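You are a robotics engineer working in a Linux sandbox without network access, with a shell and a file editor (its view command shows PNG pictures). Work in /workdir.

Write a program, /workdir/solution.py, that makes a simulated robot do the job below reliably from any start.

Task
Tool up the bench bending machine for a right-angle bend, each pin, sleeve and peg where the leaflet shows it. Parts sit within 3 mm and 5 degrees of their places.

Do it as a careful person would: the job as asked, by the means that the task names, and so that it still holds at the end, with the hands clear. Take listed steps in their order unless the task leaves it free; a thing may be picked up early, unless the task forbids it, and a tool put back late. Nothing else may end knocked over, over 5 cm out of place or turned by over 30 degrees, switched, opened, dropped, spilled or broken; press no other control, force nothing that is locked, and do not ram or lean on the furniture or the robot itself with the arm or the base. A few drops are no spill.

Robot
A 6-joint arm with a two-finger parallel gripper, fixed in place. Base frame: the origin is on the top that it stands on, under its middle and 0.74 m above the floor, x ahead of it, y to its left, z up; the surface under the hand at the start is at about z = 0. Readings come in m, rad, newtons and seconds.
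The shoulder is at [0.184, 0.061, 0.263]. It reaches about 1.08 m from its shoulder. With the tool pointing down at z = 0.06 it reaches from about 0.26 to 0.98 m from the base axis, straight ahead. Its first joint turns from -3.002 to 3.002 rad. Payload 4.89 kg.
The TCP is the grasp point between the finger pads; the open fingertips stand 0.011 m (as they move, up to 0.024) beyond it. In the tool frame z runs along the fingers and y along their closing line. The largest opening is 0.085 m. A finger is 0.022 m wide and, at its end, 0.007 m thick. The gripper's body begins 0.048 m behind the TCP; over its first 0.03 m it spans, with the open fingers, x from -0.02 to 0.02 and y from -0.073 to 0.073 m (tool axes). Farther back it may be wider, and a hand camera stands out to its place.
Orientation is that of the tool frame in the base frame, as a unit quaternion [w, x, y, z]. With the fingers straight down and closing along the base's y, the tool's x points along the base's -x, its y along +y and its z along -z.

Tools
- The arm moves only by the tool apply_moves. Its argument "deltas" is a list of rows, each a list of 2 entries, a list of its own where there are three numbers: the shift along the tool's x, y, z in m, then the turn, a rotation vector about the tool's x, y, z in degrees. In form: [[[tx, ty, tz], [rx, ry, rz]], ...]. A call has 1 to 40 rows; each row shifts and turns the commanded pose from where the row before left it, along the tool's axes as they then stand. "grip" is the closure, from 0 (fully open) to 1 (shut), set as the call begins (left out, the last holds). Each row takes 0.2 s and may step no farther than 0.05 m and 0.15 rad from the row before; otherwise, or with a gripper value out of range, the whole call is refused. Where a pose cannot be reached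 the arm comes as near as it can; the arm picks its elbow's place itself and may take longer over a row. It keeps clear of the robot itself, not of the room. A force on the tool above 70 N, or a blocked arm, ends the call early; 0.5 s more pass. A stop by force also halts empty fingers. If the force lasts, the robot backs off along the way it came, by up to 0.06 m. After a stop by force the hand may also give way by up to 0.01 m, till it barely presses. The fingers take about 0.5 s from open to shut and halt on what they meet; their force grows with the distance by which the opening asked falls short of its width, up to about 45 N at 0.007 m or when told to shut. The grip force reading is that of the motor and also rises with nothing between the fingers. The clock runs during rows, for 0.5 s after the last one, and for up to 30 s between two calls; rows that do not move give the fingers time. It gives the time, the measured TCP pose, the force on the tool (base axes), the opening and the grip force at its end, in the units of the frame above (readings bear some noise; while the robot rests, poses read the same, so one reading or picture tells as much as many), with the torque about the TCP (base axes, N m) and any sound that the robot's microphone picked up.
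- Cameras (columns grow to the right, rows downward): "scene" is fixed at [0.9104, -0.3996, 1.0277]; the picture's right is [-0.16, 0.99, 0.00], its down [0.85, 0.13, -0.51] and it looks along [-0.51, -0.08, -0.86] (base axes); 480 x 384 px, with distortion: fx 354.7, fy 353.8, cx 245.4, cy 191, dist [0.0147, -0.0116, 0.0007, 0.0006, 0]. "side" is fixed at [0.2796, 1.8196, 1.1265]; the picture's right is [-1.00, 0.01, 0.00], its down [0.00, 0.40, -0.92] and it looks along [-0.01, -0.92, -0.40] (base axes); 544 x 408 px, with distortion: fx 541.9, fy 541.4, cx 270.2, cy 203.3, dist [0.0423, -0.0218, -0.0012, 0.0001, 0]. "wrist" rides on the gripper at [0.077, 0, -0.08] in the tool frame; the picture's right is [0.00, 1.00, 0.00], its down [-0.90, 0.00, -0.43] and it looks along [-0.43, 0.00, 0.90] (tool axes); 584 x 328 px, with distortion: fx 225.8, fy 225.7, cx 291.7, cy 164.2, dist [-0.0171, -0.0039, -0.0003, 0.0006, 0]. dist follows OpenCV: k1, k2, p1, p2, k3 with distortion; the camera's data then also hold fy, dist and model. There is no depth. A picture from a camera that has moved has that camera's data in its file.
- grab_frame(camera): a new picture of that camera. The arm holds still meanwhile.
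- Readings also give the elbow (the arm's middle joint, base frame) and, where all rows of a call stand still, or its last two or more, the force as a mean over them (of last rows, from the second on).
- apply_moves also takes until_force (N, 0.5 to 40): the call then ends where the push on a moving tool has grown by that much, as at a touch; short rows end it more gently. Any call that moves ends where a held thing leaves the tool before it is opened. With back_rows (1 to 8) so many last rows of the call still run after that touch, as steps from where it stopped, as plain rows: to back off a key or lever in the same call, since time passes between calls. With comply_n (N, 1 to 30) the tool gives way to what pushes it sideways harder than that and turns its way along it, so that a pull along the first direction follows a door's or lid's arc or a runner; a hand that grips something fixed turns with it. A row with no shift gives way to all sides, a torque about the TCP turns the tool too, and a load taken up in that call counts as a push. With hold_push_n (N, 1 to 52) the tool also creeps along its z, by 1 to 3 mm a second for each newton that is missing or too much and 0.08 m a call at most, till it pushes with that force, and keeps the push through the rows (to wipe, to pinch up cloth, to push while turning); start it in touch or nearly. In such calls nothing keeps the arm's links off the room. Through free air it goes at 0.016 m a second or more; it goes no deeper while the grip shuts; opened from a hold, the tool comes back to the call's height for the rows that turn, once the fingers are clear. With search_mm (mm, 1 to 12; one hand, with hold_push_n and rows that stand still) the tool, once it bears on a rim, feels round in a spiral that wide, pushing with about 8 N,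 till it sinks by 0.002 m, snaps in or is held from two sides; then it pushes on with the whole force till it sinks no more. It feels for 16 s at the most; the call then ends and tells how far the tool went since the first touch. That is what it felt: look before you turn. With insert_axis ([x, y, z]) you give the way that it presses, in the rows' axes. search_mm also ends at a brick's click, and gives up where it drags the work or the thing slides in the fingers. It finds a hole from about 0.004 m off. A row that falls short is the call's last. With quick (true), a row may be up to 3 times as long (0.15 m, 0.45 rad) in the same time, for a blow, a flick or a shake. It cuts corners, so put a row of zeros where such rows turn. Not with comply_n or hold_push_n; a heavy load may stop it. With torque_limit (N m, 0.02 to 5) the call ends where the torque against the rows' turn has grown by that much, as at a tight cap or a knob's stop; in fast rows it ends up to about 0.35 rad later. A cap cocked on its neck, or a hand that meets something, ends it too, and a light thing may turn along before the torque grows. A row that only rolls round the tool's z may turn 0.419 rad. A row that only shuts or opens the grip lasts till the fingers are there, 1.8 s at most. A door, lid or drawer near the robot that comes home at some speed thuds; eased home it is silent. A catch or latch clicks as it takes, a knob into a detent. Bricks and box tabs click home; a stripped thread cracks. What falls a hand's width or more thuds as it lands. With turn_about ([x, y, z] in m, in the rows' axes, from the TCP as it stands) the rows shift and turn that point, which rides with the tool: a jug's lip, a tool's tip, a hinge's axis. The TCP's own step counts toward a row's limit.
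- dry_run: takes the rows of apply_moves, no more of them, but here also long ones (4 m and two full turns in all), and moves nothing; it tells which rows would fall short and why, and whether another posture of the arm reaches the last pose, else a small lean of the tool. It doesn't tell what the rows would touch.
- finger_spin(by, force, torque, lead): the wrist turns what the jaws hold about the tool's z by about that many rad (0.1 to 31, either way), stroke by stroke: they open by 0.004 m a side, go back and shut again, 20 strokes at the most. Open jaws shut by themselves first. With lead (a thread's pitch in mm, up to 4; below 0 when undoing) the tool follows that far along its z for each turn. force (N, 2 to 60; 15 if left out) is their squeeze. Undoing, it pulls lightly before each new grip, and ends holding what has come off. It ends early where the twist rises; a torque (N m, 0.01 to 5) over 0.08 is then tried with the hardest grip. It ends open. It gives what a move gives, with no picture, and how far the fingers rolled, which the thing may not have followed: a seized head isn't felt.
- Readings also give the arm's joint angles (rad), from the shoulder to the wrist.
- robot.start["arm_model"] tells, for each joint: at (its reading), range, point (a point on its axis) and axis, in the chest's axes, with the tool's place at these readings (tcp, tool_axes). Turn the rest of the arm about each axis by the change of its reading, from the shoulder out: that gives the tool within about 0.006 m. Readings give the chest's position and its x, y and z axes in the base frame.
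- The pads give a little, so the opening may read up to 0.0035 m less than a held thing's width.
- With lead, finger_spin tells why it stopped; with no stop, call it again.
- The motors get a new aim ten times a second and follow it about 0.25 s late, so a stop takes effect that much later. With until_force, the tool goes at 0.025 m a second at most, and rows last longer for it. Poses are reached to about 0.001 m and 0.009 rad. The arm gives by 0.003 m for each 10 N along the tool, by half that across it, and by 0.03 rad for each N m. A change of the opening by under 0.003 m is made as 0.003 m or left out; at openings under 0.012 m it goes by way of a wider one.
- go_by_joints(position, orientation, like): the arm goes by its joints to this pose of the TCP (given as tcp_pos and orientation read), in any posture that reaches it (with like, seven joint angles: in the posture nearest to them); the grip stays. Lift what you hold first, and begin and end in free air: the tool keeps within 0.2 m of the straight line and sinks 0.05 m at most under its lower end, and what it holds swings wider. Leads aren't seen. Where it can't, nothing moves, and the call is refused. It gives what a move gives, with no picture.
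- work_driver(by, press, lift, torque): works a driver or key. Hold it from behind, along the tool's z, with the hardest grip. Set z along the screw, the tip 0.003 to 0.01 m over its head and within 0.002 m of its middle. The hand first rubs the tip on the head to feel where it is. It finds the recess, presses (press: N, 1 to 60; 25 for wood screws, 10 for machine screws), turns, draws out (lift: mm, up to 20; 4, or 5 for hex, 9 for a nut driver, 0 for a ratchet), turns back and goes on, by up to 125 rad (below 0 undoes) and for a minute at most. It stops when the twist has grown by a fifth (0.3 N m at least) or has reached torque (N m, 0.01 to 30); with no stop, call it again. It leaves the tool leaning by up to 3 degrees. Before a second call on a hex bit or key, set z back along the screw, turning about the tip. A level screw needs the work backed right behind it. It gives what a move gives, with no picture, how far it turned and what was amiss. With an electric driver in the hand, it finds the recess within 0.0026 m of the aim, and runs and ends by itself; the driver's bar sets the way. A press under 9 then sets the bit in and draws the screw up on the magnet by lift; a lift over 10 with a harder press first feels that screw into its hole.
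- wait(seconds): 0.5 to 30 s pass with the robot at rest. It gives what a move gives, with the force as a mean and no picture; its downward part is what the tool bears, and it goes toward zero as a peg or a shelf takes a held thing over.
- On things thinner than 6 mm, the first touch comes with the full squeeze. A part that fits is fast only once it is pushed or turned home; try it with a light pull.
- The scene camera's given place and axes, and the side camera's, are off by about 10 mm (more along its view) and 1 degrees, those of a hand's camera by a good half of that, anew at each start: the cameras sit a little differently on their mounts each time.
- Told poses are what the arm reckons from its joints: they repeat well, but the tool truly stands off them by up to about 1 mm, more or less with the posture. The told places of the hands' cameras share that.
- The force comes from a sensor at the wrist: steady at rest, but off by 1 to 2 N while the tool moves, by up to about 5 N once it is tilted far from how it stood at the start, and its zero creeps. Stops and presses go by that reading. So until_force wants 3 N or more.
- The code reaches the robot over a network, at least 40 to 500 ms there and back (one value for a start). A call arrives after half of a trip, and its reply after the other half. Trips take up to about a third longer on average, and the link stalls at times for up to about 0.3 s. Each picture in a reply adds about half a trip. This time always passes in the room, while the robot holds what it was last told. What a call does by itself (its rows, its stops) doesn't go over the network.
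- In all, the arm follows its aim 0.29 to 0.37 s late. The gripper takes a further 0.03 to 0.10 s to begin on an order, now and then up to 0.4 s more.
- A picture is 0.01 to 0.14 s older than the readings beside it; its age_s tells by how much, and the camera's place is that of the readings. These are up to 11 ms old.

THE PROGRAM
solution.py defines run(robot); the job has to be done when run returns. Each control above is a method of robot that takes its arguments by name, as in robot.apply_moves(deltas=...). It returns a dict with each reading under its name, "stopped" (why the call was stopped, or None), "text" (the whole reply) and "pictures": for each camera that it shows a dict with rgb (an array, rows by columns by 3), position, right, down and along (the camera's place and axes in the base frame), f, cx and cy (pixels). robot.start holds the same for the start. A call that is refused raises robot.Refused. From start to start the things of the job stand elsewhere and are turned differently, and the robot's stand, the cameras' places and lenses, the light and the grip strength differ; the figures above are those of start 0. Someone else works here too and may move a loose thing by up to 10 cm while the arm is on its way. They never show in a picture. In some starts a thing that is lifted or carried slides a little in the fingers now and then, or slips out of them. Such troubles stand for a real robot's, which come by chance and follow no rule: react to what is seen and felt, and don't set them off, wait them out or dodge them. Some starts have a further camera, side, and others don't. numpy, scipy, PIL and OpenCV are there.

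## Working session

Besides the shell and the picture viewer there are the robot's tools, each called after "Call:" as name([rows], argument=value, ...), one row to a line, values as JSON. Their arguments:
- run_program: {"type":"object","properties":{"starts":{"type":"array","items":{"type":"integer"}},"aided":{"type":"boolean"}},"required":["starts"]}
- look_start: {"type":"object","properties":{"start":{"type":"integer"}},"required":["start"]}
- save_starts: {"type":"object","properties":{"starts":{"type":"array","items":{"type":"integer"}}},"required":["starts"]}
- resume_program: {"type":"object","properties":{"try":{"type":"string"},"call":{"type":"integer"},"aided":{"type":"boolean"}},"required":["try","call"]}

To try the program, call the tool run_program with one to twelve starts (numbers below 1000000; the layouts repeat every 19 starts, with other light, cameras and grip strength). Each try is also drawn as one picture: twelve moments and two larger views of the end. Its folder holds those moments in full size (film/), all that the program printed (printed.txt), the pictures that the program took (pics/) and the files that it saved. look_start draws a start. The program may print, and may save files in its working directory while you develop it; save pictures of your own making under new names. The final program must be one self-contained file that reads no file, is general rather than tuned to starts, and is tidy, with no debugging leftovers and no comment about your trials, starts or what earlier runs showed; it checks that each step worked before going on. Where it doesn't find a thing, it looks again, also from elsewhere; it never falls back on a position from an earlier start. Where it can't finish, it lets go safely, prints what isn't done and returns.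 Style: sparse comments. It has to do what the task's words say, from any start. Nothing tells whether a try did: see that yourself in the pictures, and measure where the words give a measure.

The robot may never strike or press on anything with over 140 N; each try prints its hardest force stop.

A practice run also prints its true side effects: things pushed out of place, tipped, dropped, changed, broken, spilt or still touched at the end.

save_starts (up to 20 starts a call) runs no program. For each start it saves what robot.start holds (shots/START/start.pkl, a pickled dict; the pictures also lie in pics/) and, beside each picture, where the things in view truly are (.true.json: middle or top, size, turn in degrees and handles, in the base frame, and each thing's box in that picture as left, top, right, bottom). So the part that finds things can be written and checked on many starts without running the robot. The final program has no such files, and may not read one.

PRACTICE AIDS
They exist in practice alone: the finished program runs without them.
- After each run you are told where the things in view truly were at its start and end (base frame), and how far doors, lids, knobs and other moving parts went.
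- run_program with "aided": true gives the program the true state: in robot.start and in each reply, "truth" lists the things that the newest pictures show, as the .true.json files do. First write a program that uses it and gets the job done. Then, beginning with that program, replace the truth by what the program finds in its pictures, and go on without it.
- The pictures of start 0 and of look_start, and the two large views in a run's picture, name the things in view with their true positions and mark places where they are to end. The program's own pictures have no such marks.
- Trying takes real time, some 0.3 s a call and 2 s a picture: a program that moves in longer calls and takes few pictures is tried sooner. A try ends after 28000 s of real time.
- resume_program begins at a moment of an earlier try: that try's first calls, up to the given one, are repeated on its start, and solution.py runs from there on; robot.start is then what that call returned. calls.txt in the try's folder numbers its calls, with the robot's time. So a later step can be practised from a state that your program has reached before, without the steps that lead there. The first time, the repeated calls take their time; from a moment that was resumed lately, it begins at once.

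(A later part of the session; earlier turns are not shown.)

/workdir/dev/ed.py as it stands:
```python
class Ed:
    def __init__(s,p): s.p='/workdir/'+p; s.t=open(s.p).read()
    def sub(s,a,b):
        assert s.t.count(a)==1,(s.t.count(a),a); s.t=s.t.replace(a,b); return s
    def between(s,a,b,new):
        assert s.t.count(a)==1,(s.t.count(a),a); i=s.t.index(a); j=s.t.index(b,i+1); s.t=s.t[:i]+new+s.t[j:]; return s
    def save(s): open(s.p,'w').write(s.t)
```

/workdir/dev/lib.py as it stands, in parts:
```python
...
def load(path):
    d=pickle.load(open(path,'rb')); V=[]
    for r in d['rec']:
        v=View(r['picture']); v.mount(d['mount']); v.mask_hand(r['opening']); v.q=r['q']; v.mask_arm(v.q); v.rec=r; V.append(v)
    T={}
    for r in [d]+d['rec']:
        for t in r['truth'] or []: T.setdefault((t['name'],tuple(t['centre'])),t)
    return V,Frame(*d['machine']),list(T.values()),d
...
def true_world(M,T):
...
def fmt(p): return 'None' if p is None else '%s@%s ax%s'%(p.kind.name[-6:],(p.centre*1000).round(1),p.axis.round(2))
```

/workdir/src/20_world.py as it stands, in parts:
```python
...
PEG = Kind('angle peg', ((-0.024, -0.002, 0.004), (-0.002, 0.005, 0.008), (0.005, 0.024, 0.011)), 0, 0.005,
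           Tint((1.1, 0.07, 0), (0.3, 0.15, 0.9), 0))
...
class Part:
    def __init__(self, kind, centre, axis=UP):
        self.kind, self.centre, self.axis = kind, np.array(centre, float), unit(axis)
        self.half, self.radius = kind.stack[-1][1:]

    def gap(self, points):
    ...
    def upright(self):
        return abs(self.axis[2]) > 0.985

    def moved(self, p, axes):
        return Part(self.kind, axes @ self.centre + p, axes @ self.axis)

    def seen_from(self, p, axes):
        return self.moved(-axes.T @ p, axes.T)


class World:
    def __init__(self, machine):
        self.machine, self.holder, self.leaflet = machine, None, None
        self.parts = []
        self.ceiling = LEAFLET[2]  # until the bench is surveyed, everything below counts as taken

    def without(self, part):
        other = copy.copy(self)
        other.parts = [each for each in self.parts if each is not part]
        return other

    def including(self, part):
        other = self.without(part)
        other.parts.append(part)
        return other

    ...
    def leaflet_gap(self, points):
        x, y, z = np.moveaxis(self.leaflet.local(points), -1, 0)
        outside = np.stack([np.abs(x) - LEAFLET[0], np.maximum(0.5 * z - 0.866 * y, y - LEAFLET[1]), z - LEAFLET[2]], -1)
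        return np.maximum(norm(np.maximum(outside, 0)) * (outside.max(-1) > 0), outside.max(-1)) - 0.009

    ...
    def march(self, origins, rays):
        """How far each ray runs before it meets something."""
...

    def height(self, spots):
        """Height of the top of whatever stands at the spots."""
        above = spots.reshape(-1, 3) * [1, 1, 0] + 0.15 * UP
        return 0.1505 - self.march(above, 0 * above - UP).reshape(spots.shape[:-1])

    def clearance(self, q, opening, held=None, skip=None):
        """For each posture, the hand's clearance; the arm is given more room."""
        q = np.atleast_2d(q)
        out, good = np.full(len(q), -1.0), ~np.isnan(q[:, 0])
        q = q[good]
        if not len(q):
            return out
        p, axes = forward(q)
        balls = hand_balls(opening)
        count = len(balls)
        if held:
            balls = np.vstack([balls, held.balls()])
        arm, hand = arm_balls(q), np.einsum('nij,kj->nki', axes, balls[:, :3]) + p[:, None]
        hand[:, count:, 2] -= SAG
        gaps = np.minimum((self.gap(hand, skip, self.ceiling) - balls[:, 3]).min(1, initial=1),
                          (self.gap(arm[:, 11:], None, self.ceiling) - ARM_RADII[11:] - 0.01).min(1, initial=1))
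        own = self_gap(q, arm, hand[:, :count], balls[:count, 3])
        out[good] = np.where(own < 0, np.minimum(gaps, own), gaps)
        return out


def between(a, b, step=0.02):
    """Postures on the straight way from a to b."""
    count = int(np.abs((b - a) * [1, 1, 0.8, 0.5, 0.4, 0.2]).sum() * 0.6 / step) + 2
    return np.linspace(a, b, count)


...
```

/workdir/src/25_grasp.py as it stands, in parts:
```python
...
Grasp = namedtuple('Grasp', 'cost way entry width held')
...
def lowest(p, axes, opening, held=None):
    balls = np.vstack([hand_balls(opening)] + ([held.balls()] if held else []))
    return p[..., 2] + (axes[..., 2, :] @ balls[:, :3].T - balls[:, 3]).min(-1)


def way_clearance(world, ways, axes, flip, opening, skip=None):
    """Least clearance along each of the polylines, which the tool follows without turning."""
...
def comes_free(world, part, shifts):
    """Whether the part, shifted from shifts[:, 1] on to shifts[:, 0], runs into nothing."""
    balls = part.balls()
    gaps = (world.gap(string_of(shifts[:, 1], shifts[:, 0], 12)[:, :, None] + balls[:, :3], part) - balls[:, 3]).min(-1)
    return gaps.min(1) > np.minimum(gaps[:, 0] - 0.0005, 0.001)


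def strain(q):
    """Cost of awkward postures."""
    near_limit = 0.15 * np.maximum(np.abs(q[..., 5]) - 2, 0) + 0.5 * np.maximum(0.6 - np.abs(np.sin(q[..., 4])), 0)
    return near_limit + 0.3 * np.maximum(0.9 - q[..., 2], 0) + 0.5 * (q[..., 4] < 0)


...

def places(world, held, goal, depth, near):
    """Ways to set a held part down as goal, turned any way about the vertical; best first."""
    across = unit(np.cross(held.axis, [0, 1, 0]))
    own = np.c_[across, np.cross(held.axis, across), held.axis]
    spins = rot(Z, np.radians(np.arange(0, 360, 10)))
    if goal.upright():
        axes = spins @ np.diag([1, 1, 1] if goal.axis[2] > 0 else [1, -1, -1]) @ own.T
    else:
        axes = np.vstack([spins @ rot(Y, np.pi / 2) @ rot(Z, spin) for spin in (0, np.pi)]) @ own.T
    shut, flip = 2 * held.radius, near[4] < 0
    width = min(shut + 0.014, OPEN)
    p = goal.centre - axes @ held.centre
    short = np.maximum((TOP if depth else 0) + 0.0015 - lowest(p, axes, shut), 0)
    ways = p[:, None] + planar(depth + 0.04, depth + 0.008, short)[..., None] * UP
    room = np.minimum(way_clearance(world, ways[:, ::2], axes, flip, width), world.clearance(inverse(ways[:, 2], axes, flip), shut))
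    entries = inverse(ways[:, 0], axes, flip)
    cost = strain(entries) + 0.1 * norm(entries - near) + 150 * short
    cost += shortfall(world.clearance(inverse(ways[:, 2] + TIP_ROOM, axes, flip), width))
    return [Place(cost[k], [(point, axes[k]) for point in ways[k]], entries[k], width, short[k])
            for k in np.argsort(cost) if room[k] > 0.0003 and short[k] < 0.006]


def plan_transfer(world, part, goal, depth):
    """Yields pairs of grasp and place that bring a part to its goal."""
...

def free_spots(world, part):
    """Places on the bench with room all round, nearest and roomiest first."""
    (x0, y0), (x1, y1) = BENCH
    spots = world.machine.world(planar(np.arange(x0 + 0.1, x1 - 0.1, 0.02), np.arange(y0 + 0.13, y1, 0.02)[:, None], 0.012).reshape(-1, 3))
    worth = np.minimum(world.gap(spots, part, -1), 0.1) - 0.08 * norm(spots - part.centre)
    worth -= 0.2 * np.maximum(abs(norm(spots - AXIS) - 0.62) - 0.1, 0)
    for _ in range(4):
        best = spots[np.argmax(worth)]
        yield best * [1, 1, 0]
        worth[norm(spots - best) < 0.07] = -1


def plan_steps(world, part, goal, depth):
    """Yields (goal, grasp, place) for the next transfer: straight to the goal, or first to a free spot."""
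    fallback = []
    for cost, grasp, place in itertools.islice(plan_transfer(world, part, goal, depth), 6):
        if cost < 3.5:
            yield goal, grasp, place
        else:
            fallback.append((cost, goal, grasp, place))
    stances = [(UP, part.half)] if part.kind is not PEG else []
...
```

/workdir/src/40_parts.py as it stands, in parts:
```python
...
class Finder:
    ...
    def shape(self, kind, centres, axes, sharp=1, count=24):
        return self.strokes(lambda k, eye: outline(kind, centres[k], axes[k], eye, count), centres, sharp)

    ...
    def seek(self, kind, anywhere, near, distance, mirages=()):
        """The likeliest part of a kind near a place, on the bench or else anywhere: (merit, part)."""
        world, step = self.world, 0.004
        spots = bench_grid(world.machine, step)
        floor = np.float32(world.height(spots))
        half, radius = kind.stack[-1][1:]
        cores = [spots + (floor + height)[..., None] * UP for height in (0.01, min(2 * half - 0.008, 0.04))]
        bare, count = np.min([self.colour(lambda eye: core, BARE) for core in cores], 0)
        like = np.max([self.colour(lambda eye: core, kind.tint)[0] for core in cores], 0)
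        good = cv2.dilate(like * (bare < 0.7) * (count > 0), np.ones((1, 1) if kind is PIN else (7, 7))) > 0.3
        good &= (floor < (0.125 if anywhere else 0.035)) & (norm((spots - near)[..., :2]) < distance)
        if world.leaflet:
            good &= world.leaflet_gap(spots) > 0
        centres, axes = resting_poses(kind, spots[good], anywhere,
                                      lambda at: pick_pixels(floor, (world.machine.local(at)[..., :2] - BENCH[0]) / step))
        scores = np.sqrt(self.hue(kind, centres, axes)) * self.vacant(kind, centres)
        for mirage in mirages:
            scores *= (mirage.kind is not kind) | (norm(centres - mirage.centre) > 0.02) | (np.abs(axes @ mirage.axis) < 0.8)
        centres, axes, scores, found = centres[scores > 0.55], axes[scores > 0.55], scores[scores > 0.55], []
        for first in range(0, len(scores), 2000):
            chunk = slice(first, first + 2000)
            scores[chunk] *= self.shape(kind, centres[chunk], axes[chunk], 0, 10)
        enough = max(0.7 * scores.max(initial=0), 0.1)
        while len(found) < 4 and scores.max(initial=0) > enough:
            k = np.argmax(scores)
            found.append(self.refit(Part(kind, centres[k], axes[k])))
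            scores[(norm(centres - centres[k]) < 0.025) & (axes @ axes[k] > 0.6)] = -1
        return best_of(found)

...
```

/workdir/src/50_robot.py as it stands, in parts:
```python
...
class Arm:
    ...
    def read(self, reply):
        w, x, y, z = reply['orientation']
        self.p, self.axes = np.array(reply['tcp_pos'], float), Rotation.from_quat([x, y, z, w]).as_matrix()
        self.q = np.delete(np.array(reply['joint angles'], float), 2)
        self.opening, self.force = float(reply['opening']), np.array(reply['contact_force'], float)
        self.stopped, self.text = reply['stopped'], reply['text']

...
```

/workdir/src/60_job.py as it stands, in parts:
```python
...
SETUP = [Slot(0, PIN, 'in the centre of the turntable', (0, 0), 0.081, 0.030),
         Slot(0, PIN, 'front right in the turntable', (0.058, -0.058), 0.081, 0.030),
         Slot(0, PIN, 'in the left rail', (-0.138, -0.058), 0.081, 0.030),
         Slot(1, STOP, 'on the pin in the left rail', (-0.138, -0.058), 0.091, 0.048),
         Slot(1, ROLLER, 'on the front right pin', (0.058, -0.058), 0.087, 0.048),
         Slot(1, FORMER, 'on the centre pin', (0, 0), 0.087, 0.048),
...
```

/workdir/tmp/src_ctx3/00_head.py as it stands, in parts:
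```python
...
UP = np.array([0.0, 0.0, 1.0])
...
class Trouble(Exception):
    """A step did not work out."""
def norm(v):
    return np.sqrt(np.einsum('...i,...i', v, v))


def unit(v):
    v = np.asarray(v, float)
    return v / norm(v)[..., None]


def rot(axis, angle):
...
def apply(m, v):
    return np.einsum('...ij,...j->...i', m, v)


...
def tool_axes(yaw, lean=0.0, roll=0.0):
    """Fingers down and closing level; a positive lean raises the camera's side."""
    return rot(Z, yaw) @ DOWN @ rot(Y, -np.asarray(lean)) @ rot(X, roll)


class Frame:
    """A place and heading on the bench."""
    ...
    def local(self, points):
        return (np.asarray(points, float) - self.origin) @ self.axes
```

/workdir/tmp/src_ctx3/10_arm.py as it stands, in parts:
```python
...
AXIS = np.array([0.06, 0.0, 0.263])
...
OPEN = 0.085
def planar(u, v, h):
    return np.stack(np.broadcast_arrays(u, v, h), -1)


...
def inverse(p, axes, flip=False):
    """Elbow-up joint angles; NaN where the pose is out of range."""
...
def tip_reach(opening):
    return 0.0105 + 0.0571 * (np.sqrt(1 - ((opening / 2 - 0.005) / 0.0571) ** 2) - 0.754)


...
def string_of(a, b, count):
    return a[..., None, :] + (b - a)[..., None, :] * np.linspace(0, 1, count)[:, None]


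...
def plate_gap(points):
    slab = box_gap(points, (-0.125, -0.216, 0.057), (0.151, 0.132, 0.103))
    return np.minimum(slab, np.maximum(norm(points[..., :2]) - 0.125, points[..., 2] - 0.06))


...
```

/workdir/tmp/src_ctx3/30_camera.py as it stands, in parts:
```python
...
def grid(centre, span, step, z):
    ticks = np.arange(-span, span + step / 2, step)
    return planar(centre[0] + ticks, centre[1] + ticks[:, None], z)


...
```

View /workdir/tmp/a.png

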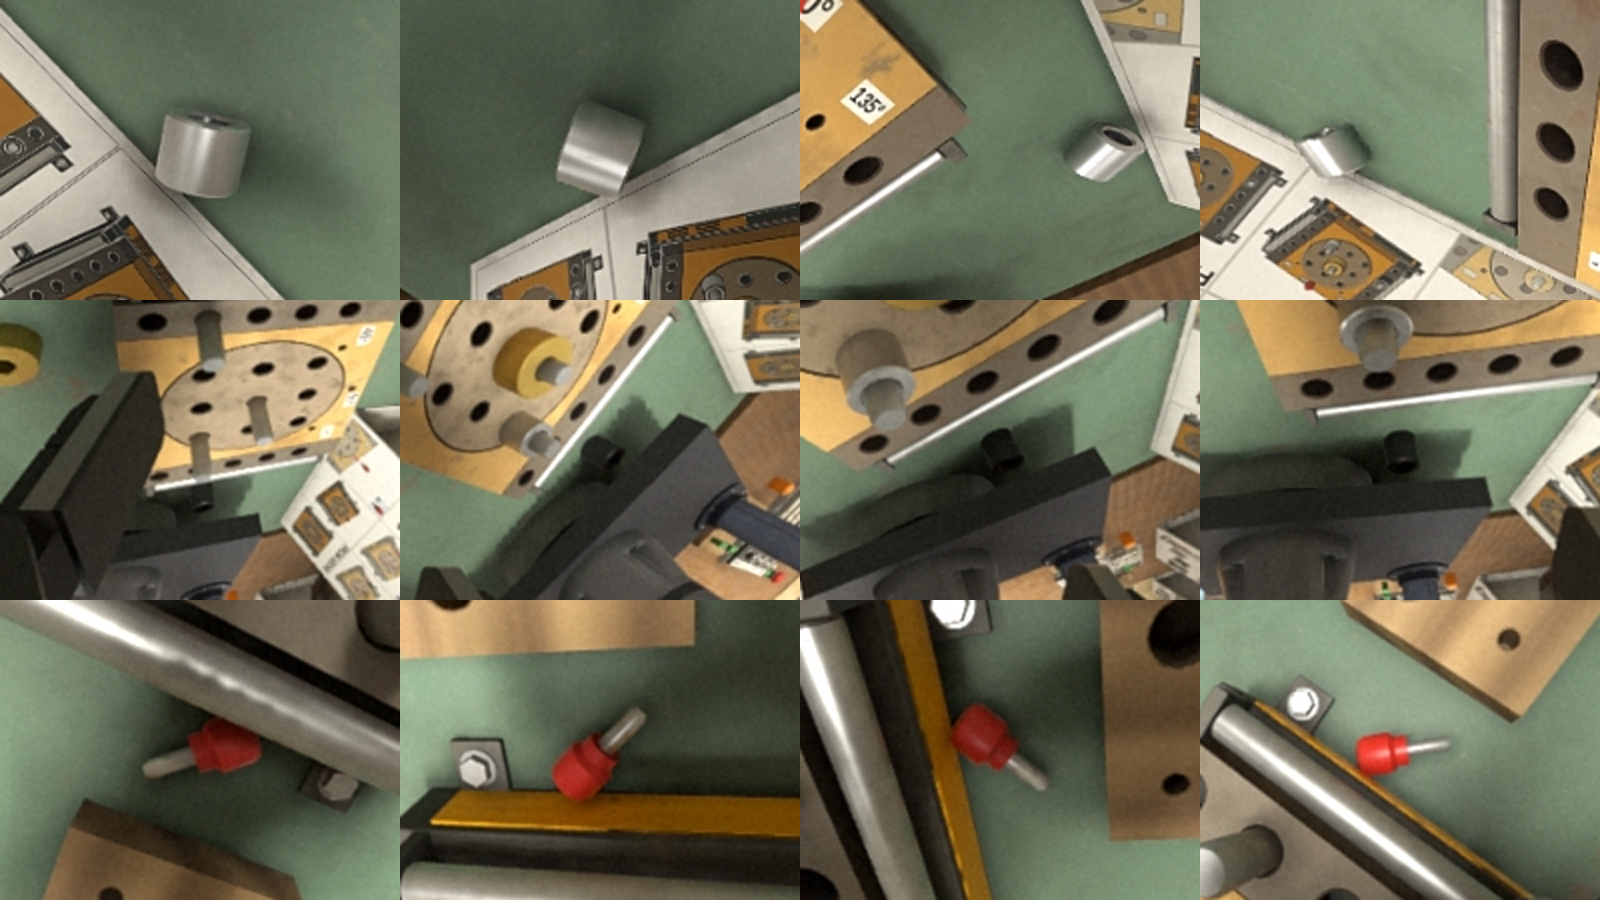

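```bash
cd /workdir && export OMP_NUM_THREADS=1 OPENBLAS_NUM_THREADS=1 && ls tmp/sv*.pkl | wc -l && python3 - <<'E'
import sys; sys.path.insert(0,'dev')
from ed import Ed
e=Ed('src/20_world.py')
e.between('    def height(self, spots):','    def clearance','''    def height(self, spots):
        """Height of the top of whatever stands at the spots; the robot's plate only overhangs them."""
        flat = spots.reshape(-1, 3) * [1, 1, 0]
        start = np.where(plate_gap(flat + 0.08 * UP) < 0.005, 0.05, 0.15)
        return (start + 0.0005 - self.march(flat + start[:, None] * UP, 0 * flat - UP)).reshape(spots.shape[:-1])

''')
e.sub("outside.max(-1)) - 0.009","outside.max(-1)) - self.leaflet_margin")
e.sub("        self.parts = []\n","        self.parts, self.leaflet_margin = [], 0.009\n").save()
Ed('src/40_parts.py').sub("& (norm((spots - near)[..., :2]) < distance)","& (norm((spots - near)[..., :2]) < distance) & (plate_gap(spots) > 0)").save()
e=Ed('src/25_grasp.py')
e.t+='''def pinches(world, part, rng, count=4000):
    """Yields random ways, roomiest first, to get any bit of a part between the fingertips."""
    grips = [(2 * radius, low + 0.003, high - 0.003, 0) for low, high, radius in part.kind.stack]
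    grips += [(2 * part.half, 0, 0, 1)] * int(abs(part.axis[2]) < 0.4)
    found = []
    for (shut, low, high, endwise), spare in itertools.product(grips, (0.008, 0.018)):
        width = min(shut + spare, OPEN)
        skew = rng.normal(0, 9 if part.upright() else 0.2 - 0.12 * endwise, count)
        roll, depth = rng.normal(0, 0.2 - 0.12 * endwise, count), rng.uniform(0.003, 0.012, count)
        yaw = np.arctan2(part.axis[1], part.axis[0]) + np.pi * (rng.integers(2, size=count) + endwise / 2) + skew
        axes, flip = tool_axes(yaw, rng.uniform(-1.1, 1.45, count), roll), rng.random(count) < 0.4
        bit = part.centre + rng.uniform(low, high, (count, 1)) * part.axis
        bit += endwise * np.cross(part.axis, unit(rng.normal(size=(count, 3)))) * (part.kind.stack[0][2] - 0.004)
        p = bit - apply(axes, planar(*rng.uniform(-1, 1, (2, count)) * [[0.009], [(width - shut) / 2 - 0.002]], tip_reach(shut) - depth))
        q = inverse(p, axes, flip)
        q[lowest(p, axes, shut) < 0.001] = np.nan
        room = world.clearance(q, width)
        good = np.flatnonzero(room > 0.0008)
        good = good[world.clearance(q[good], shut, skip=part) > 0.0005]
        cost = 0.5 * strain(q) + np.abs(roll) + np.abs(skew) * (not part.upright()) - 300 * np.minimum(room, 0.004) - 40 * depth
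        found += [(cost[k], p[k], axes[k], flip[k], width, shut) for k in good]
    for _, p, axes, flip, width, shut in sorted(found, key=lambda pinch: pinch[0])[:60]:
        backs = unit(string_of(-axes[:, 2], UP, 3))
        ways = np.array([(p + length * back, p) for length in (0.09, 0.05) for back in backs])
        for way in ways[way_clearance(world, ways, np.tile(axes, (6, 1, 1)), flip, width) > 0.0007][:1]:
            yield way, axes, flip, width, shut


def plan_drag(world, part, rng):
    """A way to draw a part out of a tight place: the tool's way in, its way on, its axes, the entry and the opening."""
    world = world.including(part)
    world.leaflet_margin = 0.002
    rest, balls = world.without(part), part.balls()
    shifts = grid((0, 0), 0.16, 0.02, 0).reshape(-1, 3)
    spots = (part.centre + shifts) * [1, 1, 0]
    floors = rest.height(spots[:, None] + grid((0, 0), 0.03, 0.03, 0).reshape(-1, 3))
    shifts[:, 2] = floors.max(1) - (balls[:, 2] - balls[:, 3]).min()
    around = grid((0, 0), 0.09, 0.03, 0).reshape(-1, 3)
    crowded = sum(rest.gap(spots[:, None] + around + (floors.max(1)[:, None, None] + z) * UP) < 0.015 for z in (0.025, 0.07))
    cost = crowded @ np.exp(-norm(around) / 0.04) + 2 * norm(shifts) + 5 * np.maximum(abs(norm(spots - AXIS) - 0.62) - 0.2, 0)
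    order = [k for k in np.argsort(cost) if np.ptp(floors[k]) < 0.002 and norm(shifts[k]) > 0.03]
    touching = min((rest.gap(balls[:, :3]) - balls[:, 3]).min(), 0) - 0.0005
    drags = [np.array([0 * UP, lift * UP, shifts[k] * [1, 1, 0] + lift * UP, shifts[k]]) for lift in (0.003, 0.025, 0.08) for k in order]
    drags = np.reshape([drag for drag in drags if
                        (rest.gap(string_of(drag[:-1], drag[1:], 16)[:, :, None] + balls[:, :3]) - balls[:, 3]).min() > touching], (-1, 4, 3))
    for way, axes, flip, width, shut in itertools.islice(pinches(world, part, rng), 12):
        for first in range(0, len(drags), 30):
            paths = way[1] + drags[first:first + 30]
            spread = np.tile(axes, (len(paths), 1, 1))
            good = way_clearance(rest, paths, spread, flip, shut) > 0.0003
            good &= way_clearance(rest, paths[:, -1:] + way - way[1], spread, flip, width) > 0.0003
            if good.any():
                return way, paths[np.argmax(good), 1:], axes, inverse(way[0], axes, flip), width
    raise Trouble('it cannot be taken')


'''
e.save()
E
cat > dev/cover.py <<'E'
exec(open('/workdir/dev/lib.py').read())
import os
if not os.path.exists('tmp/worlds.pkl'):
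    W={}
    for s in range(19):
        V,M,T,d=load('tmp/sv%d.pkl'%s); W[s]=(d['machine'],T)
    pickle.dump(W,open('tmp/worlds.pkl','wb'))
W=pickle.load(open('tmp/worlds.pkl','rb'))
def case(n):
    rng=np.random.default_rng(n)
    while True:
        s=rng.integers(19); w=true_world(Frame(*W[s][0]),W[s][1])
        if not w.leaflet or not w.holder or len(w.parts)!=7: continue
        k=rng.integers(7); slot=SETUP[k]; G=lambda sl: Part(sl.kind,w.machine.world([*sl.place,sl.height]))
        for sl in SETUP[:k+1]:
            old=[p for p in w.parts if p.kind is sl.kind and p.centre[2]<.06][0]; w.parts.remove(old)
            if sl is not slot: w.parts.append(G(sl))
        goal=G(slot); c=old.centre+(goal.centre-old.centre)*rng.random()+rng.normal(0,.03,3); a=rng.uniform(0,6.28); d=np.array([np.cos(a),np.sin(a),0])
        up=slot.kind.bore and rng.random()<.4
        p=Part(slot.kind,c,UP if up else np.cross(d,UP)); p.centre[2]=p.half if up else p.radius
        w.leaflet_margin=0
        def gap(p):
            b=p.balls(); return (w.gap(b[:,:3],None,-1)-b[:,3]).min()-.001
        if gap(p)<0.002: continue
        run=0
        while gap(p)>0.0003 and run<(.1 if up or slot.kind is PEG else .3): g=min(gap(p),.02); p.centre+=d*g; run+=g
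        if gap(p)>0.0003: continue
        if not up and rng.random()<.5:
            for _ in range(60):
                o=[Part(p.kind,p.centre+.0004*np.cross(UP,p.axis),rot(Z,t)@p.axis) for t in (.03,-.03)]; o=max(o,key=gap)
                if gap(o)<0: break
                p=o
                while 0.003>gap(p)>.0003: p.centre+=np.cross(UP,p.axis)*.0003
        w.leaflet_margin=.009; w.parts.append(p)
        b=p.balls()[:,:3]; what=min([(np.min(f(b)),n) for f,n in ((w.machine_gap,'machine'),(w.holder_gap,'holder'),(w.leaflet_gap,'leaflet'),(plate_gap,'plate'),(lambda b:.012,'other'))])[1]
        return s,w,p,goal,slot,what
if __name__=='__main__':
    from collections import Counter; C=Counter()
    for n in eval(sys.argv[1]):
        s,w,p,goal,slot,what=case(n); rng=np.random.default_rng(0); res='direct'; t=time.time(); p0=fmt(p)
        for it in range(3):
            if next(plan_steps(w,p,goal,slot.depth),None): break
            try:
                way,path,*_=plan_drag(w,p,rng); p.centre+=path[-1]-way[1]; res='drag%d'%it
            except Trouble: res='stuck'
        else: res='FAIL'+res
        C[what,res]+=1
        if res not in('direct','drag0'): print(n,s,what,res,p0,(w.machine.local(p.centre)*1000).round(),'%.0fs'%(time.time()-t),flush=True)
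    print(sorted(C.items()))
E
python3 dev/cover.py "range(1)"; (timeout 560 python3 dev/cover.py "range(1,70)" > tmp/c1.txt 2>&1 & timeout 560 python3 dev/cover.py "range(70,140)" > tmp/c2.txt 2>&1; wait); cat tmp/c1.txt tmp/c2.txt
```

```text
22
[(('holder', 'drag0'), 1)]
3 11 leaflet FAILstuck sleeve@[-232.4 -299.5   19. ] ax[-0.1   0.99  0.  ] [497. 146.  19.] 12s
4 11 leaflet FAILdrag2 former@[-225.2 -307.4   29. ] ax[ 0.14  0.99 -0.  ] [407.  55.  29.] 12s
12 8 leaflet FAILstuck roller@[-200.5 -395.2   19. ] ax[-0.64  0.77  0.  ] [471. 164.  19.] 11s
16 1 plate FAILstuck former@[  80.8 -237.6   29. ] ax[ 0.83 -0.56  0.  ] [ 319. -214.   29.] 12s
17 14 plate FAILstuck former@[ 172.3 -218.    29. ] ax[ 0.66  0.75 -0.  ] [ 154. -195.   29.] 13s
27 14 machine FAILstuck roller@[ -27.5 -395.1   19. ] ax[-0.96  0.29  0.  ] [212.  66.  19.] 14s
32 6 other FAILstuck pin@[ 540.9 -946.9    9.8] ax[-0.88 -0.47  0.  ] [-621.  -39.   10.] 13s
35 16 machine drag1 le peg@[ 380.9 -565.8   11. ] ax[ 0.88  0.48 -0.  ] [-283. -131.   11.] 4s
38 16 other drag1 pin@[ 749.5 -780.3    9.8] ax[-0.55 -0.84  0.  ] [-388.  199.   10.] 10s
45 14 machine FAILstuck roller@[ -17.4 -384.9   19. ] ax[-0.99  0.16  0.  ] [210.  51.  19.] 15s
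47 3 machine drag1 roller@[  69.8 -352.    19. ] ax[-0.29 -0.96  0.  ] [ 185. -256.   19.] 11s
49 11 machine FAILdrag2 former@[  94.1 -339.9   29. ] ax[-0.87 -0.49  0.  ] [313.  45.  29.] 17s
53 0 other FAILstuck pin@[ 622.7 -929.9    9.8] ax[-0.94 -0.33  0.  ] [-611.  188.   10.] 14s
56 5 leaflet FAILstuck former@[-105.1 -425.8   29. ] ax[-0.63  0.78  0.  ] [231. 143.  29.] 15s
63 17 machine FAILstuck roller@[   6.6 -423.5   19. ] ax[-0.18 -0.98  0.  ] [212.  40.  19.] 17s
64 16 machine FAILstuck roller@[  41.8 -327.4   19. ] ax[-0.98 -0.21  0.  ] [212.  23.  19.] 16s
[(('holder', 'direct'), 6), (('holder', 'drag0'), 4), (('leaflet', 'FAILdrag2'), 1), (('leaflet', 'FAILstuck'), 3), (('leaflet', 'drag0'), 1), (('machine', 'FAILdrag2'), 1), (('machine', 'FAILstuck'), 4), (('machine', 'direct'), 13), (('machine', 'drag0'), 19), (('machine', 'drag1'), 2), (('other', 'FAILstuck'), 2), (('other', 'direct'), 7), (('other', 'drag0'), 3), (('other', 'drag1'), 1), (('plate', 'FAILstuck'), 2)]
70 9 leaflet drag1 former@[-179.7 -391.3   29. ] ax[-0.25  0.97  0.  ] [330.  44.  29.] 8s
73 9 plate FAILstuck former@[ -58.2 -236.4   29. ] ax[ 0.4   0.92 -0.  ] [358. -55.  29.] 12s
78 4 plate FAILstuck former@[ 121.2 -237.9   29. ] ax[ 0.79 -0.61  0.  ] [ 242. -143.   29.] 12s
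80 17 plate FAILstuck former@[  26.8 -235.2   29. ] ax[ 0.99 -0.16  0.  ] [ 317. -117.   29.] 12s
81 1 leaflet FAILdrag2 sleeve@[-206.6 -466.    19. ] ax[-0.02  1.    0.  ] [356.  83.  19.] 13s
83 7 machine drag1 pin@[ 177.8 -791.5    9.8] ax[ 0.78  0.63 -0.  ] [-225.  233.   10.] 10s
85 0 plate FAILstuck former@[172.5 -70.7  29. ] ax[0.71 0.7  0.  ] [ 274. -208.   29.] 11s
86 18 machine FAILstuck roller@[  26.7 -401.6   19. ] ax[-0.96 -0.27  0.  ] [212.  12.  19.] 13s
91 3 plate FAILstuck roller@[  20.  -146.7   19. ] ax[ 1.    0.09 -0.  ] [ 393. -166.   19.] 10s
102 9 other drag1 pin@[ 755.6 -772.9    9.8] ax[-0.15 -0.99  0.  ] [-480. -254.   10.] 10s
119 8 plate FAILstuck former@[ 122.1 -237.6   29. ] ax[ 0.83 -0.56  0.  ] [ 290. -145.   29.] 15s
122 16 plate FAILstuck former@[ 168.5 -149.6   29. ] ax[-0.  1.  0.] [ 202. -195.   29.] 14s
125 17 machine FAILstuck roller@[  67.4 -340.9   19. ] ax[ 0.12 -0.99  0.  ] [218. -62.  19.] 17s
131 3 leaflet FAILstuck sleeve@[-234.5 -285.3   19. ] ax[ 0.36  0.93 -0.  ] [472. 113.  19.] 14s
135 8 machine drag1 le peg@[ 428. -665.   11.] ax[ 0.85  0.52 -0.  ] [-240.   64.   11.] 4s
[(('holder', 'direct'), 5), (('holder', 'drag0'), 8), (('leaflet', 'FAILdrag2'), 1), (('leaflet', 'FAILstuck'), 1), (('leaflet', 'direct'), 2), (('leaflet', 'drag0'), 4), (('leaflet', 'drag1'), 1), (('machine', 'FAILstuck'), 2), (('machine', 'direct'), 11), (('machine', 'drag0'), 14), (('machine', 'drag1'), 2), (('other', 'direct'), 7), (('other', 'drag0'), 4), (('other', 'drag1'), 1), (('plate', 'FAILstuck'), 7)]
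```

```bash
cd /workdir && export OMP_NUM_THREADS=1 OPENBLAS_NUM_THREADS=1 && cat > tmp/c.py <<'E'
__name__='x'
exec(open('/workdir/dev/cover.py').read())
for n in eval(sys.argv[1]):
    s,w,p,goal,slot,what=case(n); w.leaflet_margin=.002; rng=np.random.default_rng(0); t=time.time()
    a=[len(list(pinches(w,p,rng))) for _ in range(6)]
    print(n,what,p.kind.name,a,'%.1f'%(time.time()-t),flush=True)
E
(python3 tmp/c.py "3,12,27,45,63,64" > tmp/c1.txt & python3 tmp/c.py "86,125,131,16,56,91,4" > tmp/c2.txt; wait); cat tmp/c1.txt tmp/c2.txt
```

```text
3 leaflet stop sleeve [0, 0, 0, 0, 0, 0] 2.1
12 leaflet bright roller [0, 0, 0, 0, 0, 0] 2.0
27 machine bright roller [1, 2, 0, 0, 0, 0] 3.4
45 machine bright roller [0, 0, 0, 0, 0, 0] 3.5
63 machine bright roller [1, 2, 3, 0, 3, 2] 3.6
64 machine bright roller [0, 0, 0, 0, 0, 0] 3.2
86 machine bright roller [0, 0, 0, 2, 0, 0] 3.3
125 machine bright roller [4, 6, 5, 2, 3, 3] 3.7
131 leaflet stop sleeve [0, 0, 0, 0, 1, 1] 2.1
16 plate large former [22, 23, 14, 27, 20, 24] 2.4
56 leaflet large former [0, 0, 2, 2, 0, 0] 3.9
91 plate bright roller [0, 0, 0, 0, 0, 0] 0.8
4 leaflet large former [1, 5, 1, 1, 0, 0] 2.8
```

```bash
cd /workdir && export OMP_NUM_THREADS=1 OPENBLAS_NUM_THREADS=1 && python3 - <<'E'
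import sys; sys.path.insert(0,'dev')
from ed import Ed
e=Ed('src/25_grasp.py')
e.between('def pinches(','def plan_drag','''def pinches(world, part, rng):
    """Yields ways, roomiest first, to get any bit of a part between the fingertips, by its sides or its ends."""
    grips = [(2 * radius, (low + high) / 2, (high - low) / 2 - 0.003, 0) for low, high, radius in part.kind.stack]
    grips += [(2 * part.half, 0, part.kind.stack[0][2] - 0.003, 1)] * int(abs(part.axis[2]) < 0.4)
    heading, found = np.arctan2(part.axis[1], part.axis[0]), []
    for (shut, middle, extent, endwise), spare, side, flip in itertools.product(grips, (0.007, 0.016), (0, np.pi), (False, True)):
        width, x = min(shut + spare, OPEN), rng.uniform(-1, 1, (400, 8))
        for spread in (0.3, 0.2, 0.15, 0.1, 0.05, 0):
            skew, lean, roll, along, around, forth, aside, deep = x.T
            axes = tool_axes(heading + side + endwise * np.pi / 2 + skew * (1.6 if part.upright() else 0.3), 1.45 * lean, 0.3 * roll)
            spoke = np.cos(2 * around)[:, None] * rot(Z, heading)[:, 1] + np.sin(2 * around)[:, None] * UP if endwise else part.axis
            on_pad = planar(0.009 * forth, aside * (spare / 2 - 0.002), tip_reach(shut) - 0.0075 - 0.0045 * deep)
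            p = part.centre + (middle + extent * along)[:, None] * spoke - apply(axes, on_pad)
            q = inverse(p, axes, flip)
            room = np.minimum(world.clearance(q, width), world.clearance(q, shut, skip=part))
            cost = np.nan_to_num(0.3 * strain(q)) + 0.2 * (roll ** 2 + skew ** 2 - deep) - 500 * np.minimum(room, 0.003)
            x = np.clip(np.repeat(x[np.argsort(cost)[:10]], 10, 0) + rng.normal(0, spread, (100, 8)), -1, 1)
            found += [(cost[k], p[k], axes[k], flip, width, shut) for k in np.argsort(cost)[:1] if room[k] > 0.0008]
    for _, p, axes, flip, width, shut in sorted(found, key=lambda pinch: pinch[0]):
        backs = unit(string_of(-axes[:, 2], UP, 3))
        ways = np.array([(p + length * back, p) for length in (0.09, 0.05) for back in backs])
        for way in ways[way_clearance(world, ways, np.tile(axes, (6, 1, 1)), flip, width) > 0.0007][:1]:
            yield way, axes, flip, width, shut


''')
e.sub(".min(), 0) - 0.0005\n    drags",".min(), 0) - 0.002\n    drags").sub("for lift in (0.003, 0.025, 0.08)","for lift in (0.002, 0.025, 0.08)").save()
E
(timeout 560 python3 dev/cover.py "3,4,12,16,17,27,32,35,38,45,47,49,53,56,63,64" > tmp/c1.txt 2>&1 & timeout 560 python3 dev/cover.py "70,73,78,80,81,83,85,86,91,102,119,122,125,131,135" > tmp/c2.txt 2>&1; wait); cat tmp/c1.txt tmp/c2.txt
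```

```text
3 11 leaflet FAILstuck sleeve@[-232.4 -299.5   19. ] ax[-0.1   0.99  0.  ] [497. 146.  19.] 17s
4 11 leaflet FAILdrag2 former@[-225.2 -307.4   29. ] ax[ 0.14  0.99 -0.  ] [369. 101.  29.] 17s
12 8 leaflet FAILstuck roller@[-200.5 -395.2   19. ] ax[-0.64  0.77  0.  ] [471. 164.  19.] 16s
27 14 machine FAILdrag2 roller@[ -27.5 -395.1   19. ] ax[-0.96  0.29  0.  ] [138. -37.  91.] 27s
32 6 other FAILstuck pin@[ 540.9 -946.9    9.8] ax[-0.88 -0.47  0.  ] [-621.  -39.   10.] 14s
45 14 machine FAILstuck roller@[ -17.4 -384.9   19. ] ax[-0.99  0.16  0.  ] [210.  51.  19.] 19s
47 3 machine drag1 roller@[  69.8 -352.    19. ] ax[-0.29 -0.96  0.  ] [ 186. -284.   19.] 13s
49 11 machine FAILdrag2 former@[  94.1 -339.9   29. ] ax[-0.87 -0.49  0.  ] [323.   1.  29.] 19s
53 0 other FAILstuck pin@[ 622.7 -929.9    9.8] ax[-0.94 -0.33  0.  ] [-611.  188.   10.] 14s
64 16 machine FAILstuck roller@[  41.8 -327.4   19. ] ax[-0.98 -0.21  0.  ] [212.  23.  19.] 18s
[(('leaflet', 'FAILdrag2'), 1), (('leaflet', 'FAILstuck'), 2), (('leaflet', 'drag0'), 1), (('machine', 'FAILdrag2'), 2), (('machine', 'FAILstuck'), 2), (('machine', 'drag0'), 2), (('machine', 'drag1'), 1), (('other', 'FAILstuck'), 2), (('other', 'drag0'), 1), (('plate', 'drag0'), 2)]
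73 9 plate FAILdrag2 former@[ -58.2 -236.4   29. ] ax[ 0.4   0.92 -0.  ] [341.  60.  29.] 17s
83 7 machine drag1 pin@[ 177.8 -791.5    9.8] ax[ 0.78  0.63 -0.  ] [-225.  233.   10.] 14s
91 3 plate FAILstuck roller@[  20.  -146.7   19. ] ax[ 1.    0.09 -0.  ] [ 393. -166.   19.] 14s
125 17 machine drag1 roller@[  67.4 -340.9   19. ] ax[ 0.12 -0.99  0.  ] [141.  30.  91.] 13s
131 3 leaflet FAILdrag2 sleeve@[-234.5 -285.3   19. ] ax[ 0.36  0.93 -0.  ] [360.  27.  19.] 18s
[(('leaflet', 'FAILdrag2'), 1), (('leaflet', 'drag0'), 2), (('machine', 'drag0'), 2), (('machine', 'drag1'), 2), (('other', 'drag0'), 1), (('plate', 'FAILdrag2'), 1), (('plate', 'FAILstuck'), 1), (('plate', 'drag0'), 5)]
```

```bash
cd /workdir && export OMP_NUM_THREADS=1 OPENBLAS_NUM_THREADS=1 && python3 - <<'E'
import sys; sys.path.insert(0,'dev')
from ed import Ed
e=Ed('src/25_grasp.py')
e.between('    shifts = grid((0, 0), 0.16','    touching =','''    shifts = grid((0, 0), 0.2, 0.025, 0).reshape(-1, 3)
    floors = rest.height((part.centre + shifts)[:, None] + grid((0, 0), 0.03, 0.03, 0).reshape(-1, 3))
    shifts[:, 2] = floors.max(1) - (balls[:, 2] - balls[:, 3]).min()
    worth = roominess(rest, part.centre + shifts) - 0.8 * norm(shifts)
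    order = [k for k in np.argsort(-worth) if np.ptp(floors[k]) < 0.002 and shifts[k, 2] < 0.004 and norm(shifts[k]) > 0.03]
''')
e.sub('''def free_spots(''','''def roominess(world, spots):
    """How freely the hand gets at the spots from all sides, from 0 to 1."""
    axes = np.broadcast_to(tool_axes(np.arange(12) * np.pi / 6, 0.6 * (-1) ** np.arange(12)), (len(spots), 12, 3, 3))
    room = world.clearance(inverse(spots[:, None] + 0.02 * UP, axes).reshape(-1, 6), OPEN).reshape(-1, 12)
    return 0.6 * np.mean(np.clip(room / 0.03 + 0.7, 0, 1), 1) + 4 * np.minimum(world.gap(spots, None, -1), 0.1)


def free_spots(''').save()
E
(timeout 560 python3 dev/cover.py "4,16,17,27,35,38,47,49,56,63" > tmp/c1.txt 2>&1 & timeout 560 python3 dev/cover.py "70,73,78,81,83,86,102,125,131,135" > tmp/c2.txt 2>&1; wait); cat tmp/c1.txt tmp/c2.txt
```

```text
4 11 leaflet FAILdrag2 former@[-225.2 -307.4   29. ] ax[ 0.14  0.99 -0.  ] [355.  70.  29.] 16s
27 14 machine FAILstuck roller@[ -27.5 -395.1   19. ] ax[-0.96  0.29  0.  ] [212.  66.  19.] 28s
38 16 other drag1 pin@[ 749.5 -780.3    9.8] ax[-0.55 -0.84  0.  ] [-382. -178.   10.] 11s
[(('leaflet', 'FAILdrag2'), 1), (('leaflet', 'drag0'), 1), (('machine', 'FAILstuck'), 1), (('machine', 'drag0'), 4), (('other', 'drag1'), 1), (('plate', 'drag0'), 2)]
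70 9 leaflet drag1 former@[-179.7 -391.3   29. ] ax[-0.25  0.97  0.  ] [311.  75.  29.] 13s
73 9 plate FAILdrag2 former@[ -58.2 -236.4   29. ] ax[ 0.4   0.92 -0.  ] [352.  70.  29.] 18s
86 18 machine FAILdrag2 roller@[  26.7 -401.6   19. ] ax[-0.96 -0.27  0.  ] [282.  11.  19.] 20s
131 3 leaflet FAILdrag2 sleeve@[-234.5 -285.3   19. ] ax[ 0.36  0.93 -0.  ] [367.  41.  19.] 17s
[(('leaflet', 'FAILdrag2'), 1), (('leaflet', 'drag0'), 1), (('leaflet', 'drag1'), 1), (('machine', 'FAILdrag2'), 1), (('machine', 'drag0'), 3), (('other', 'drag0'), 1), (('plate', 'FAILdrag2'), 1), (('plate', 'drag0'), 1)]
```

```bash
cd /workdir && export OMP_NUM_THREADS=1 OPENBLAS_NUM_THREADS=1 && python3 - <<'E'
import sys; sys.path.insert(0,'dev')
from ed import Ed
e=Ed('src/20_world.py')
e.sub('''    def __init__(self, kind, centre, axis=UP):
        self.kind, self.centre, self.axis = kind, np.array(centre, float), unit(axis)
        self.half, self.radius = kind.stack[-1][1:]
''','''    def __init__(self, kind, centre, axis=UP, span=None):
        self.kind, self.centre, self.axis = kind, np.array(centre, float), unit(axis)
        self.half, self.radius = kind.stack[-1][1:]
        self.span = span or 2 * self.radius
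''')
e.sub('''        return self.moved(-axes.T @ p, axes.T)
''','''        return self.moved(-axes.T @ p, axes.T)

    def clamped(self, span):
        """The part, given in the tool frame, once the closing pads have lined it up."""
        return Part(self.kind, self.centre * [1, 0, 1], self.axis * ([0, 1, 0] if abs(self.axis[1]) > 0.7 else [1, 0, 1]), span)
''').save()
e=Ed('src/25_grasp.py')
t=e.t; i=t.index('def pinches('); pin=t[i:t.index('    for _, p, axes, flip, width, shut in sorted(found')]; e.t=t[:i]
pin=pin.replace("    heading, found =","    world = world.including(part)\n    world.leaflet_margin = 0.002\n    heading, found =").replace("Yields ways, roomiest first, to get any bit of a part between the fingertips, by its sides or its ends.","Yields grasps for a part in a tight place: any bit of it, by its sides or its ends, roomiest first.")
pin+='''    for cost, p, axes, flip, width, shut in sorted(found, key=lambda pinch: pinch[0]):
        pulls = p + 0.001 * UP - unit(axes[:, 2] * [1, 1, 0]) * [[0], [0.03], [0.06], [0.09]]
        ways = np.array([(pulled + length * back, pulled, p)
                         for length in (0.09, 0.05) for pulled in pulls for back in unit(string_of(-axes[:, 2], UP, 3))])
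        ways = ways[comes_free(world, part, ways - p) & comes_free(world, part, ways[:, 1:] - p - 0.001 * UP * [[1], [0]])]
        for way in ways[way_clearance(world, ways, np.tile(axes, (len(ways), 1, 1)), flip, width) > 0.0005][:1]:
            yield Grasp(cost, [(point, axes) for point in way], inverse(way[0], axes, flip), width, part.seen_from(p, axes).clamped(shut))


'''
e.sub('def places(',pin+'def places(')
e.sub('''    across = unit(np.cross(held.axis, [0, 1, 0]))
    own''','''    across = unit(np.cross(held.axis, [1, 0, 0] if abs(held.axis[1]) > 0.7 else [0, 1, 0]))
    own''')
e.sub("shut, flip = 2 * held.radius, near[4] < 0","shut, flip = held.span, near[4] < 0")
e.between('def roominess','def free_spots','')
i=e.t.index('def plan_steps')
e.t=e.t[:i]+'''def stances(part):
    """Ways to park a part on the bench: its axis and the height of its middle."""
    standing, lying, inverted = (UP, part.half), ((1, 0, 0), part.radius), (-UP, part.half)
    return [lying, inverted] if part.kind is PEG else [standing, lying]


def plan_steps(world, part, goal, depth, rng):
    """Yields (goal, grasp, place) for the next transfer: straight to the goal, or first to a free spot."""
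    def detours(grasp, stop):
        tried = []
        for place in places(rest, grasp.held, stop, 0, grasp.entry):
            left = grasp.held.moved(place.way[-1][0] - place.short * UP, place.way[-1][1])
            if all(left.axis @ other < 0.4 for other in tried):
                tried.append(left.axis)
                onward = next(plan_transfer(rest.including(left), left, goal, depth), (np.inf,))[0]
                if onward < 2.1 or left.axis[2] < -0.7:
                    yield left, grasp, place
                elif np.isfinite(onward):
                    fallback.append((onward + 2, left, grasp, place))

    def second_best():
        fallback.sort(key=lambda step: step[0])
        while fallback:
            yield fallback.pop(0)[1:]

    rest, fallback = world.without(part), []
    for cost, grasp, place in itertools.islice(plan_transfer(world, part, goal, depth), 6):
        if cost < 3.5:
            yield goal, grasp, place
        else:
            fallback.append((cost, goal, grasp, place))
    stops = [Part(part.kind, spot + height * UP, axis) for axis, height in stances(part)
             if axis[2] > -0.7 or part.axis[2] < -0.7 for spot in free_spots(world, part)]
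    for stop in stops:
        for _, grasp, _ in itertools.islice(plan_transfer(world, part, stop, 0), 1):
            yield from detours(grasp, stop)
    yield from second_best()
    for grasp in itertools.islice(pinches(world, part, rng), 4):
        for stop in stops:
            if stop.upright() == part.upright():
                yield from itertools.islice(detours(grasp, stop), 1)
        yield from second_best()


'''
e.save()
e=Ed('dev/cover.py')
e.between("            if next(plan_steps","        else: res='FAIL'",'''            st=next(plan_steps(w,p,goal,slot.depth,rng),None)
            if not st: res='stuck'; continue
            if st[0] is goal: break
            res='via%d'%it; w.parts.remove(p); p=st[0]; w.parts.append(p)
''').sub("('direct','drag0')","('direct','via0')").save()
E
(timeout 570 python3 dev/cover.py "4,16,17,27,35,38,47,49,56,63,*range(140,165)" > tmp/c1.txt 2>&1 & timeout 570 python3 dev/cover.py "70,73,78,81,83,86,102,125,131,135,*range(165,190)" > tmp/c2.txt 2>&1; wait); cat tmp/c1.txt tmp/c2.txt
```

```text
Traceback (most recent call last):
  File "/workdir/dev/cover.py", line 39, in <module>
    for n in eval(sys.argv[1]):
             ~~~~^^^^^^^^^^^^^
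  File "<string>", line 1
    4,16,17,27,35,38,47,49,56,63,*range(140,165)
                                 ^
SyntaxError: invalid syntax
Traceback (most recent call last):
  File "/workdir/dev/cover.py", line 39, in <module>
    for n in eval(sys.argv[1]):
             ~~~~^^^^^^^^^^^^^
  File "<string>", line 1
    70,73,78,81,83,86,102,125,131,135,*range(165,190)
                                      ^
SyntaxError: invalid syntax
```

```bash
cd /workdir && export OMP_NUM_THREADS=1 OPENBLAS_NUM_THREADS=1; (timeout 570 python3 dev/cover.py "[4,16,17,27,35,38,47,49,56,63,*range(140,165)]" > tmp/c1.txt 2>&1 & timeout 570 python3 dev/cover.py "[70,73,78,81,83,86,102,125,131,135,*range(165,190)]" > tmp/c2.txt 2>&1; wait); cat tmp/c1.txt tmp/c2.txt
```

```text
[(('holder', 'direct'), 1), (('holder', 'via0'), 4), (('leaflet', 'via0'), 3), (('machine', 'direct'), 7), (('machine', 'via0'), 14), (('other', 'direct'), 2), (('other', 'via0'), 1), (('plate', 'via0'), 3)]
78 4 plate FAILvia2 former@[ 121.2 -237.9   29. ] ax[ 0.79 -0.61  0.  ] [   0. -240.   29.] 19s
131 3 leaflet FAILstuck sleeve@[-234.5 -285.3   19. ] ax[ 0.36  0.93 -0.  ] [472. 113.  19.] 18s
180 14 plate FAILstuck roller@[  12.6 -150.9   19. ] ax[ 0.92 -0.38  0.  ] [ 323. -156.   19.] 14s
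181 4 plate FAILstuck roller@[  57.2 -140.2   19. ] ax[ 0.66  0.75 -0.  ] [ 356. -167.   19.] 14s
[(('holder', 'direct'), 2), (('holder', 'via0'), 3), (('leaflet', 'FAILstuck'), 1), (('leaflet', 'via0'), 2), (('machine', 'direct'), 5), (('machine', 'via0'), 11), (('other', 'direct'), 2), (('other', 'via0'), 5), (('plate', 'FAILstuck'), 2), (('plate', 'FAILvia2'), 1), (('plate', 'via0'), 1)]
```

```bash
cd /workdir && export OMP_NUM_THREADS=1 OPENBLAS_NUM_THREADS=1; cat > tmp/c.py <<'E'
__name__='x'
exec(open('/workdir/dev/cover.py').read())
s,w,p,goal,slot,what=case(78); rng=np.random.default_rng(0)
for it in range(5):
    print([round(c,1) for c,*_ in itertools.islice(plan_transfer(w,p,goal,slot.depth),3)])
    st=next(plan_steps(w,p,goal,slot.depth,rng),None); print(fmt(st[0]),st[1].cost,fmt(st[1].held),st[2].short)
    if st[0] is goal: break
    w.parts.remove(p); p=st[0]; w.parts.append(p)
E
python3 tmp/c.py
```

```text
[]Traceback (most recent call last):
  File "/workdir/tmp/c.py", line 6, in <module>
    st=next(plan_steps(w,p,goal,slot.depth,rng),None); print(fmt(st[0]),st[1].cost,fmt(st[1].held),st[2].short)
                                                                 ~~^^^
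TypeError: 'NoneType' object is not subscriptable
```

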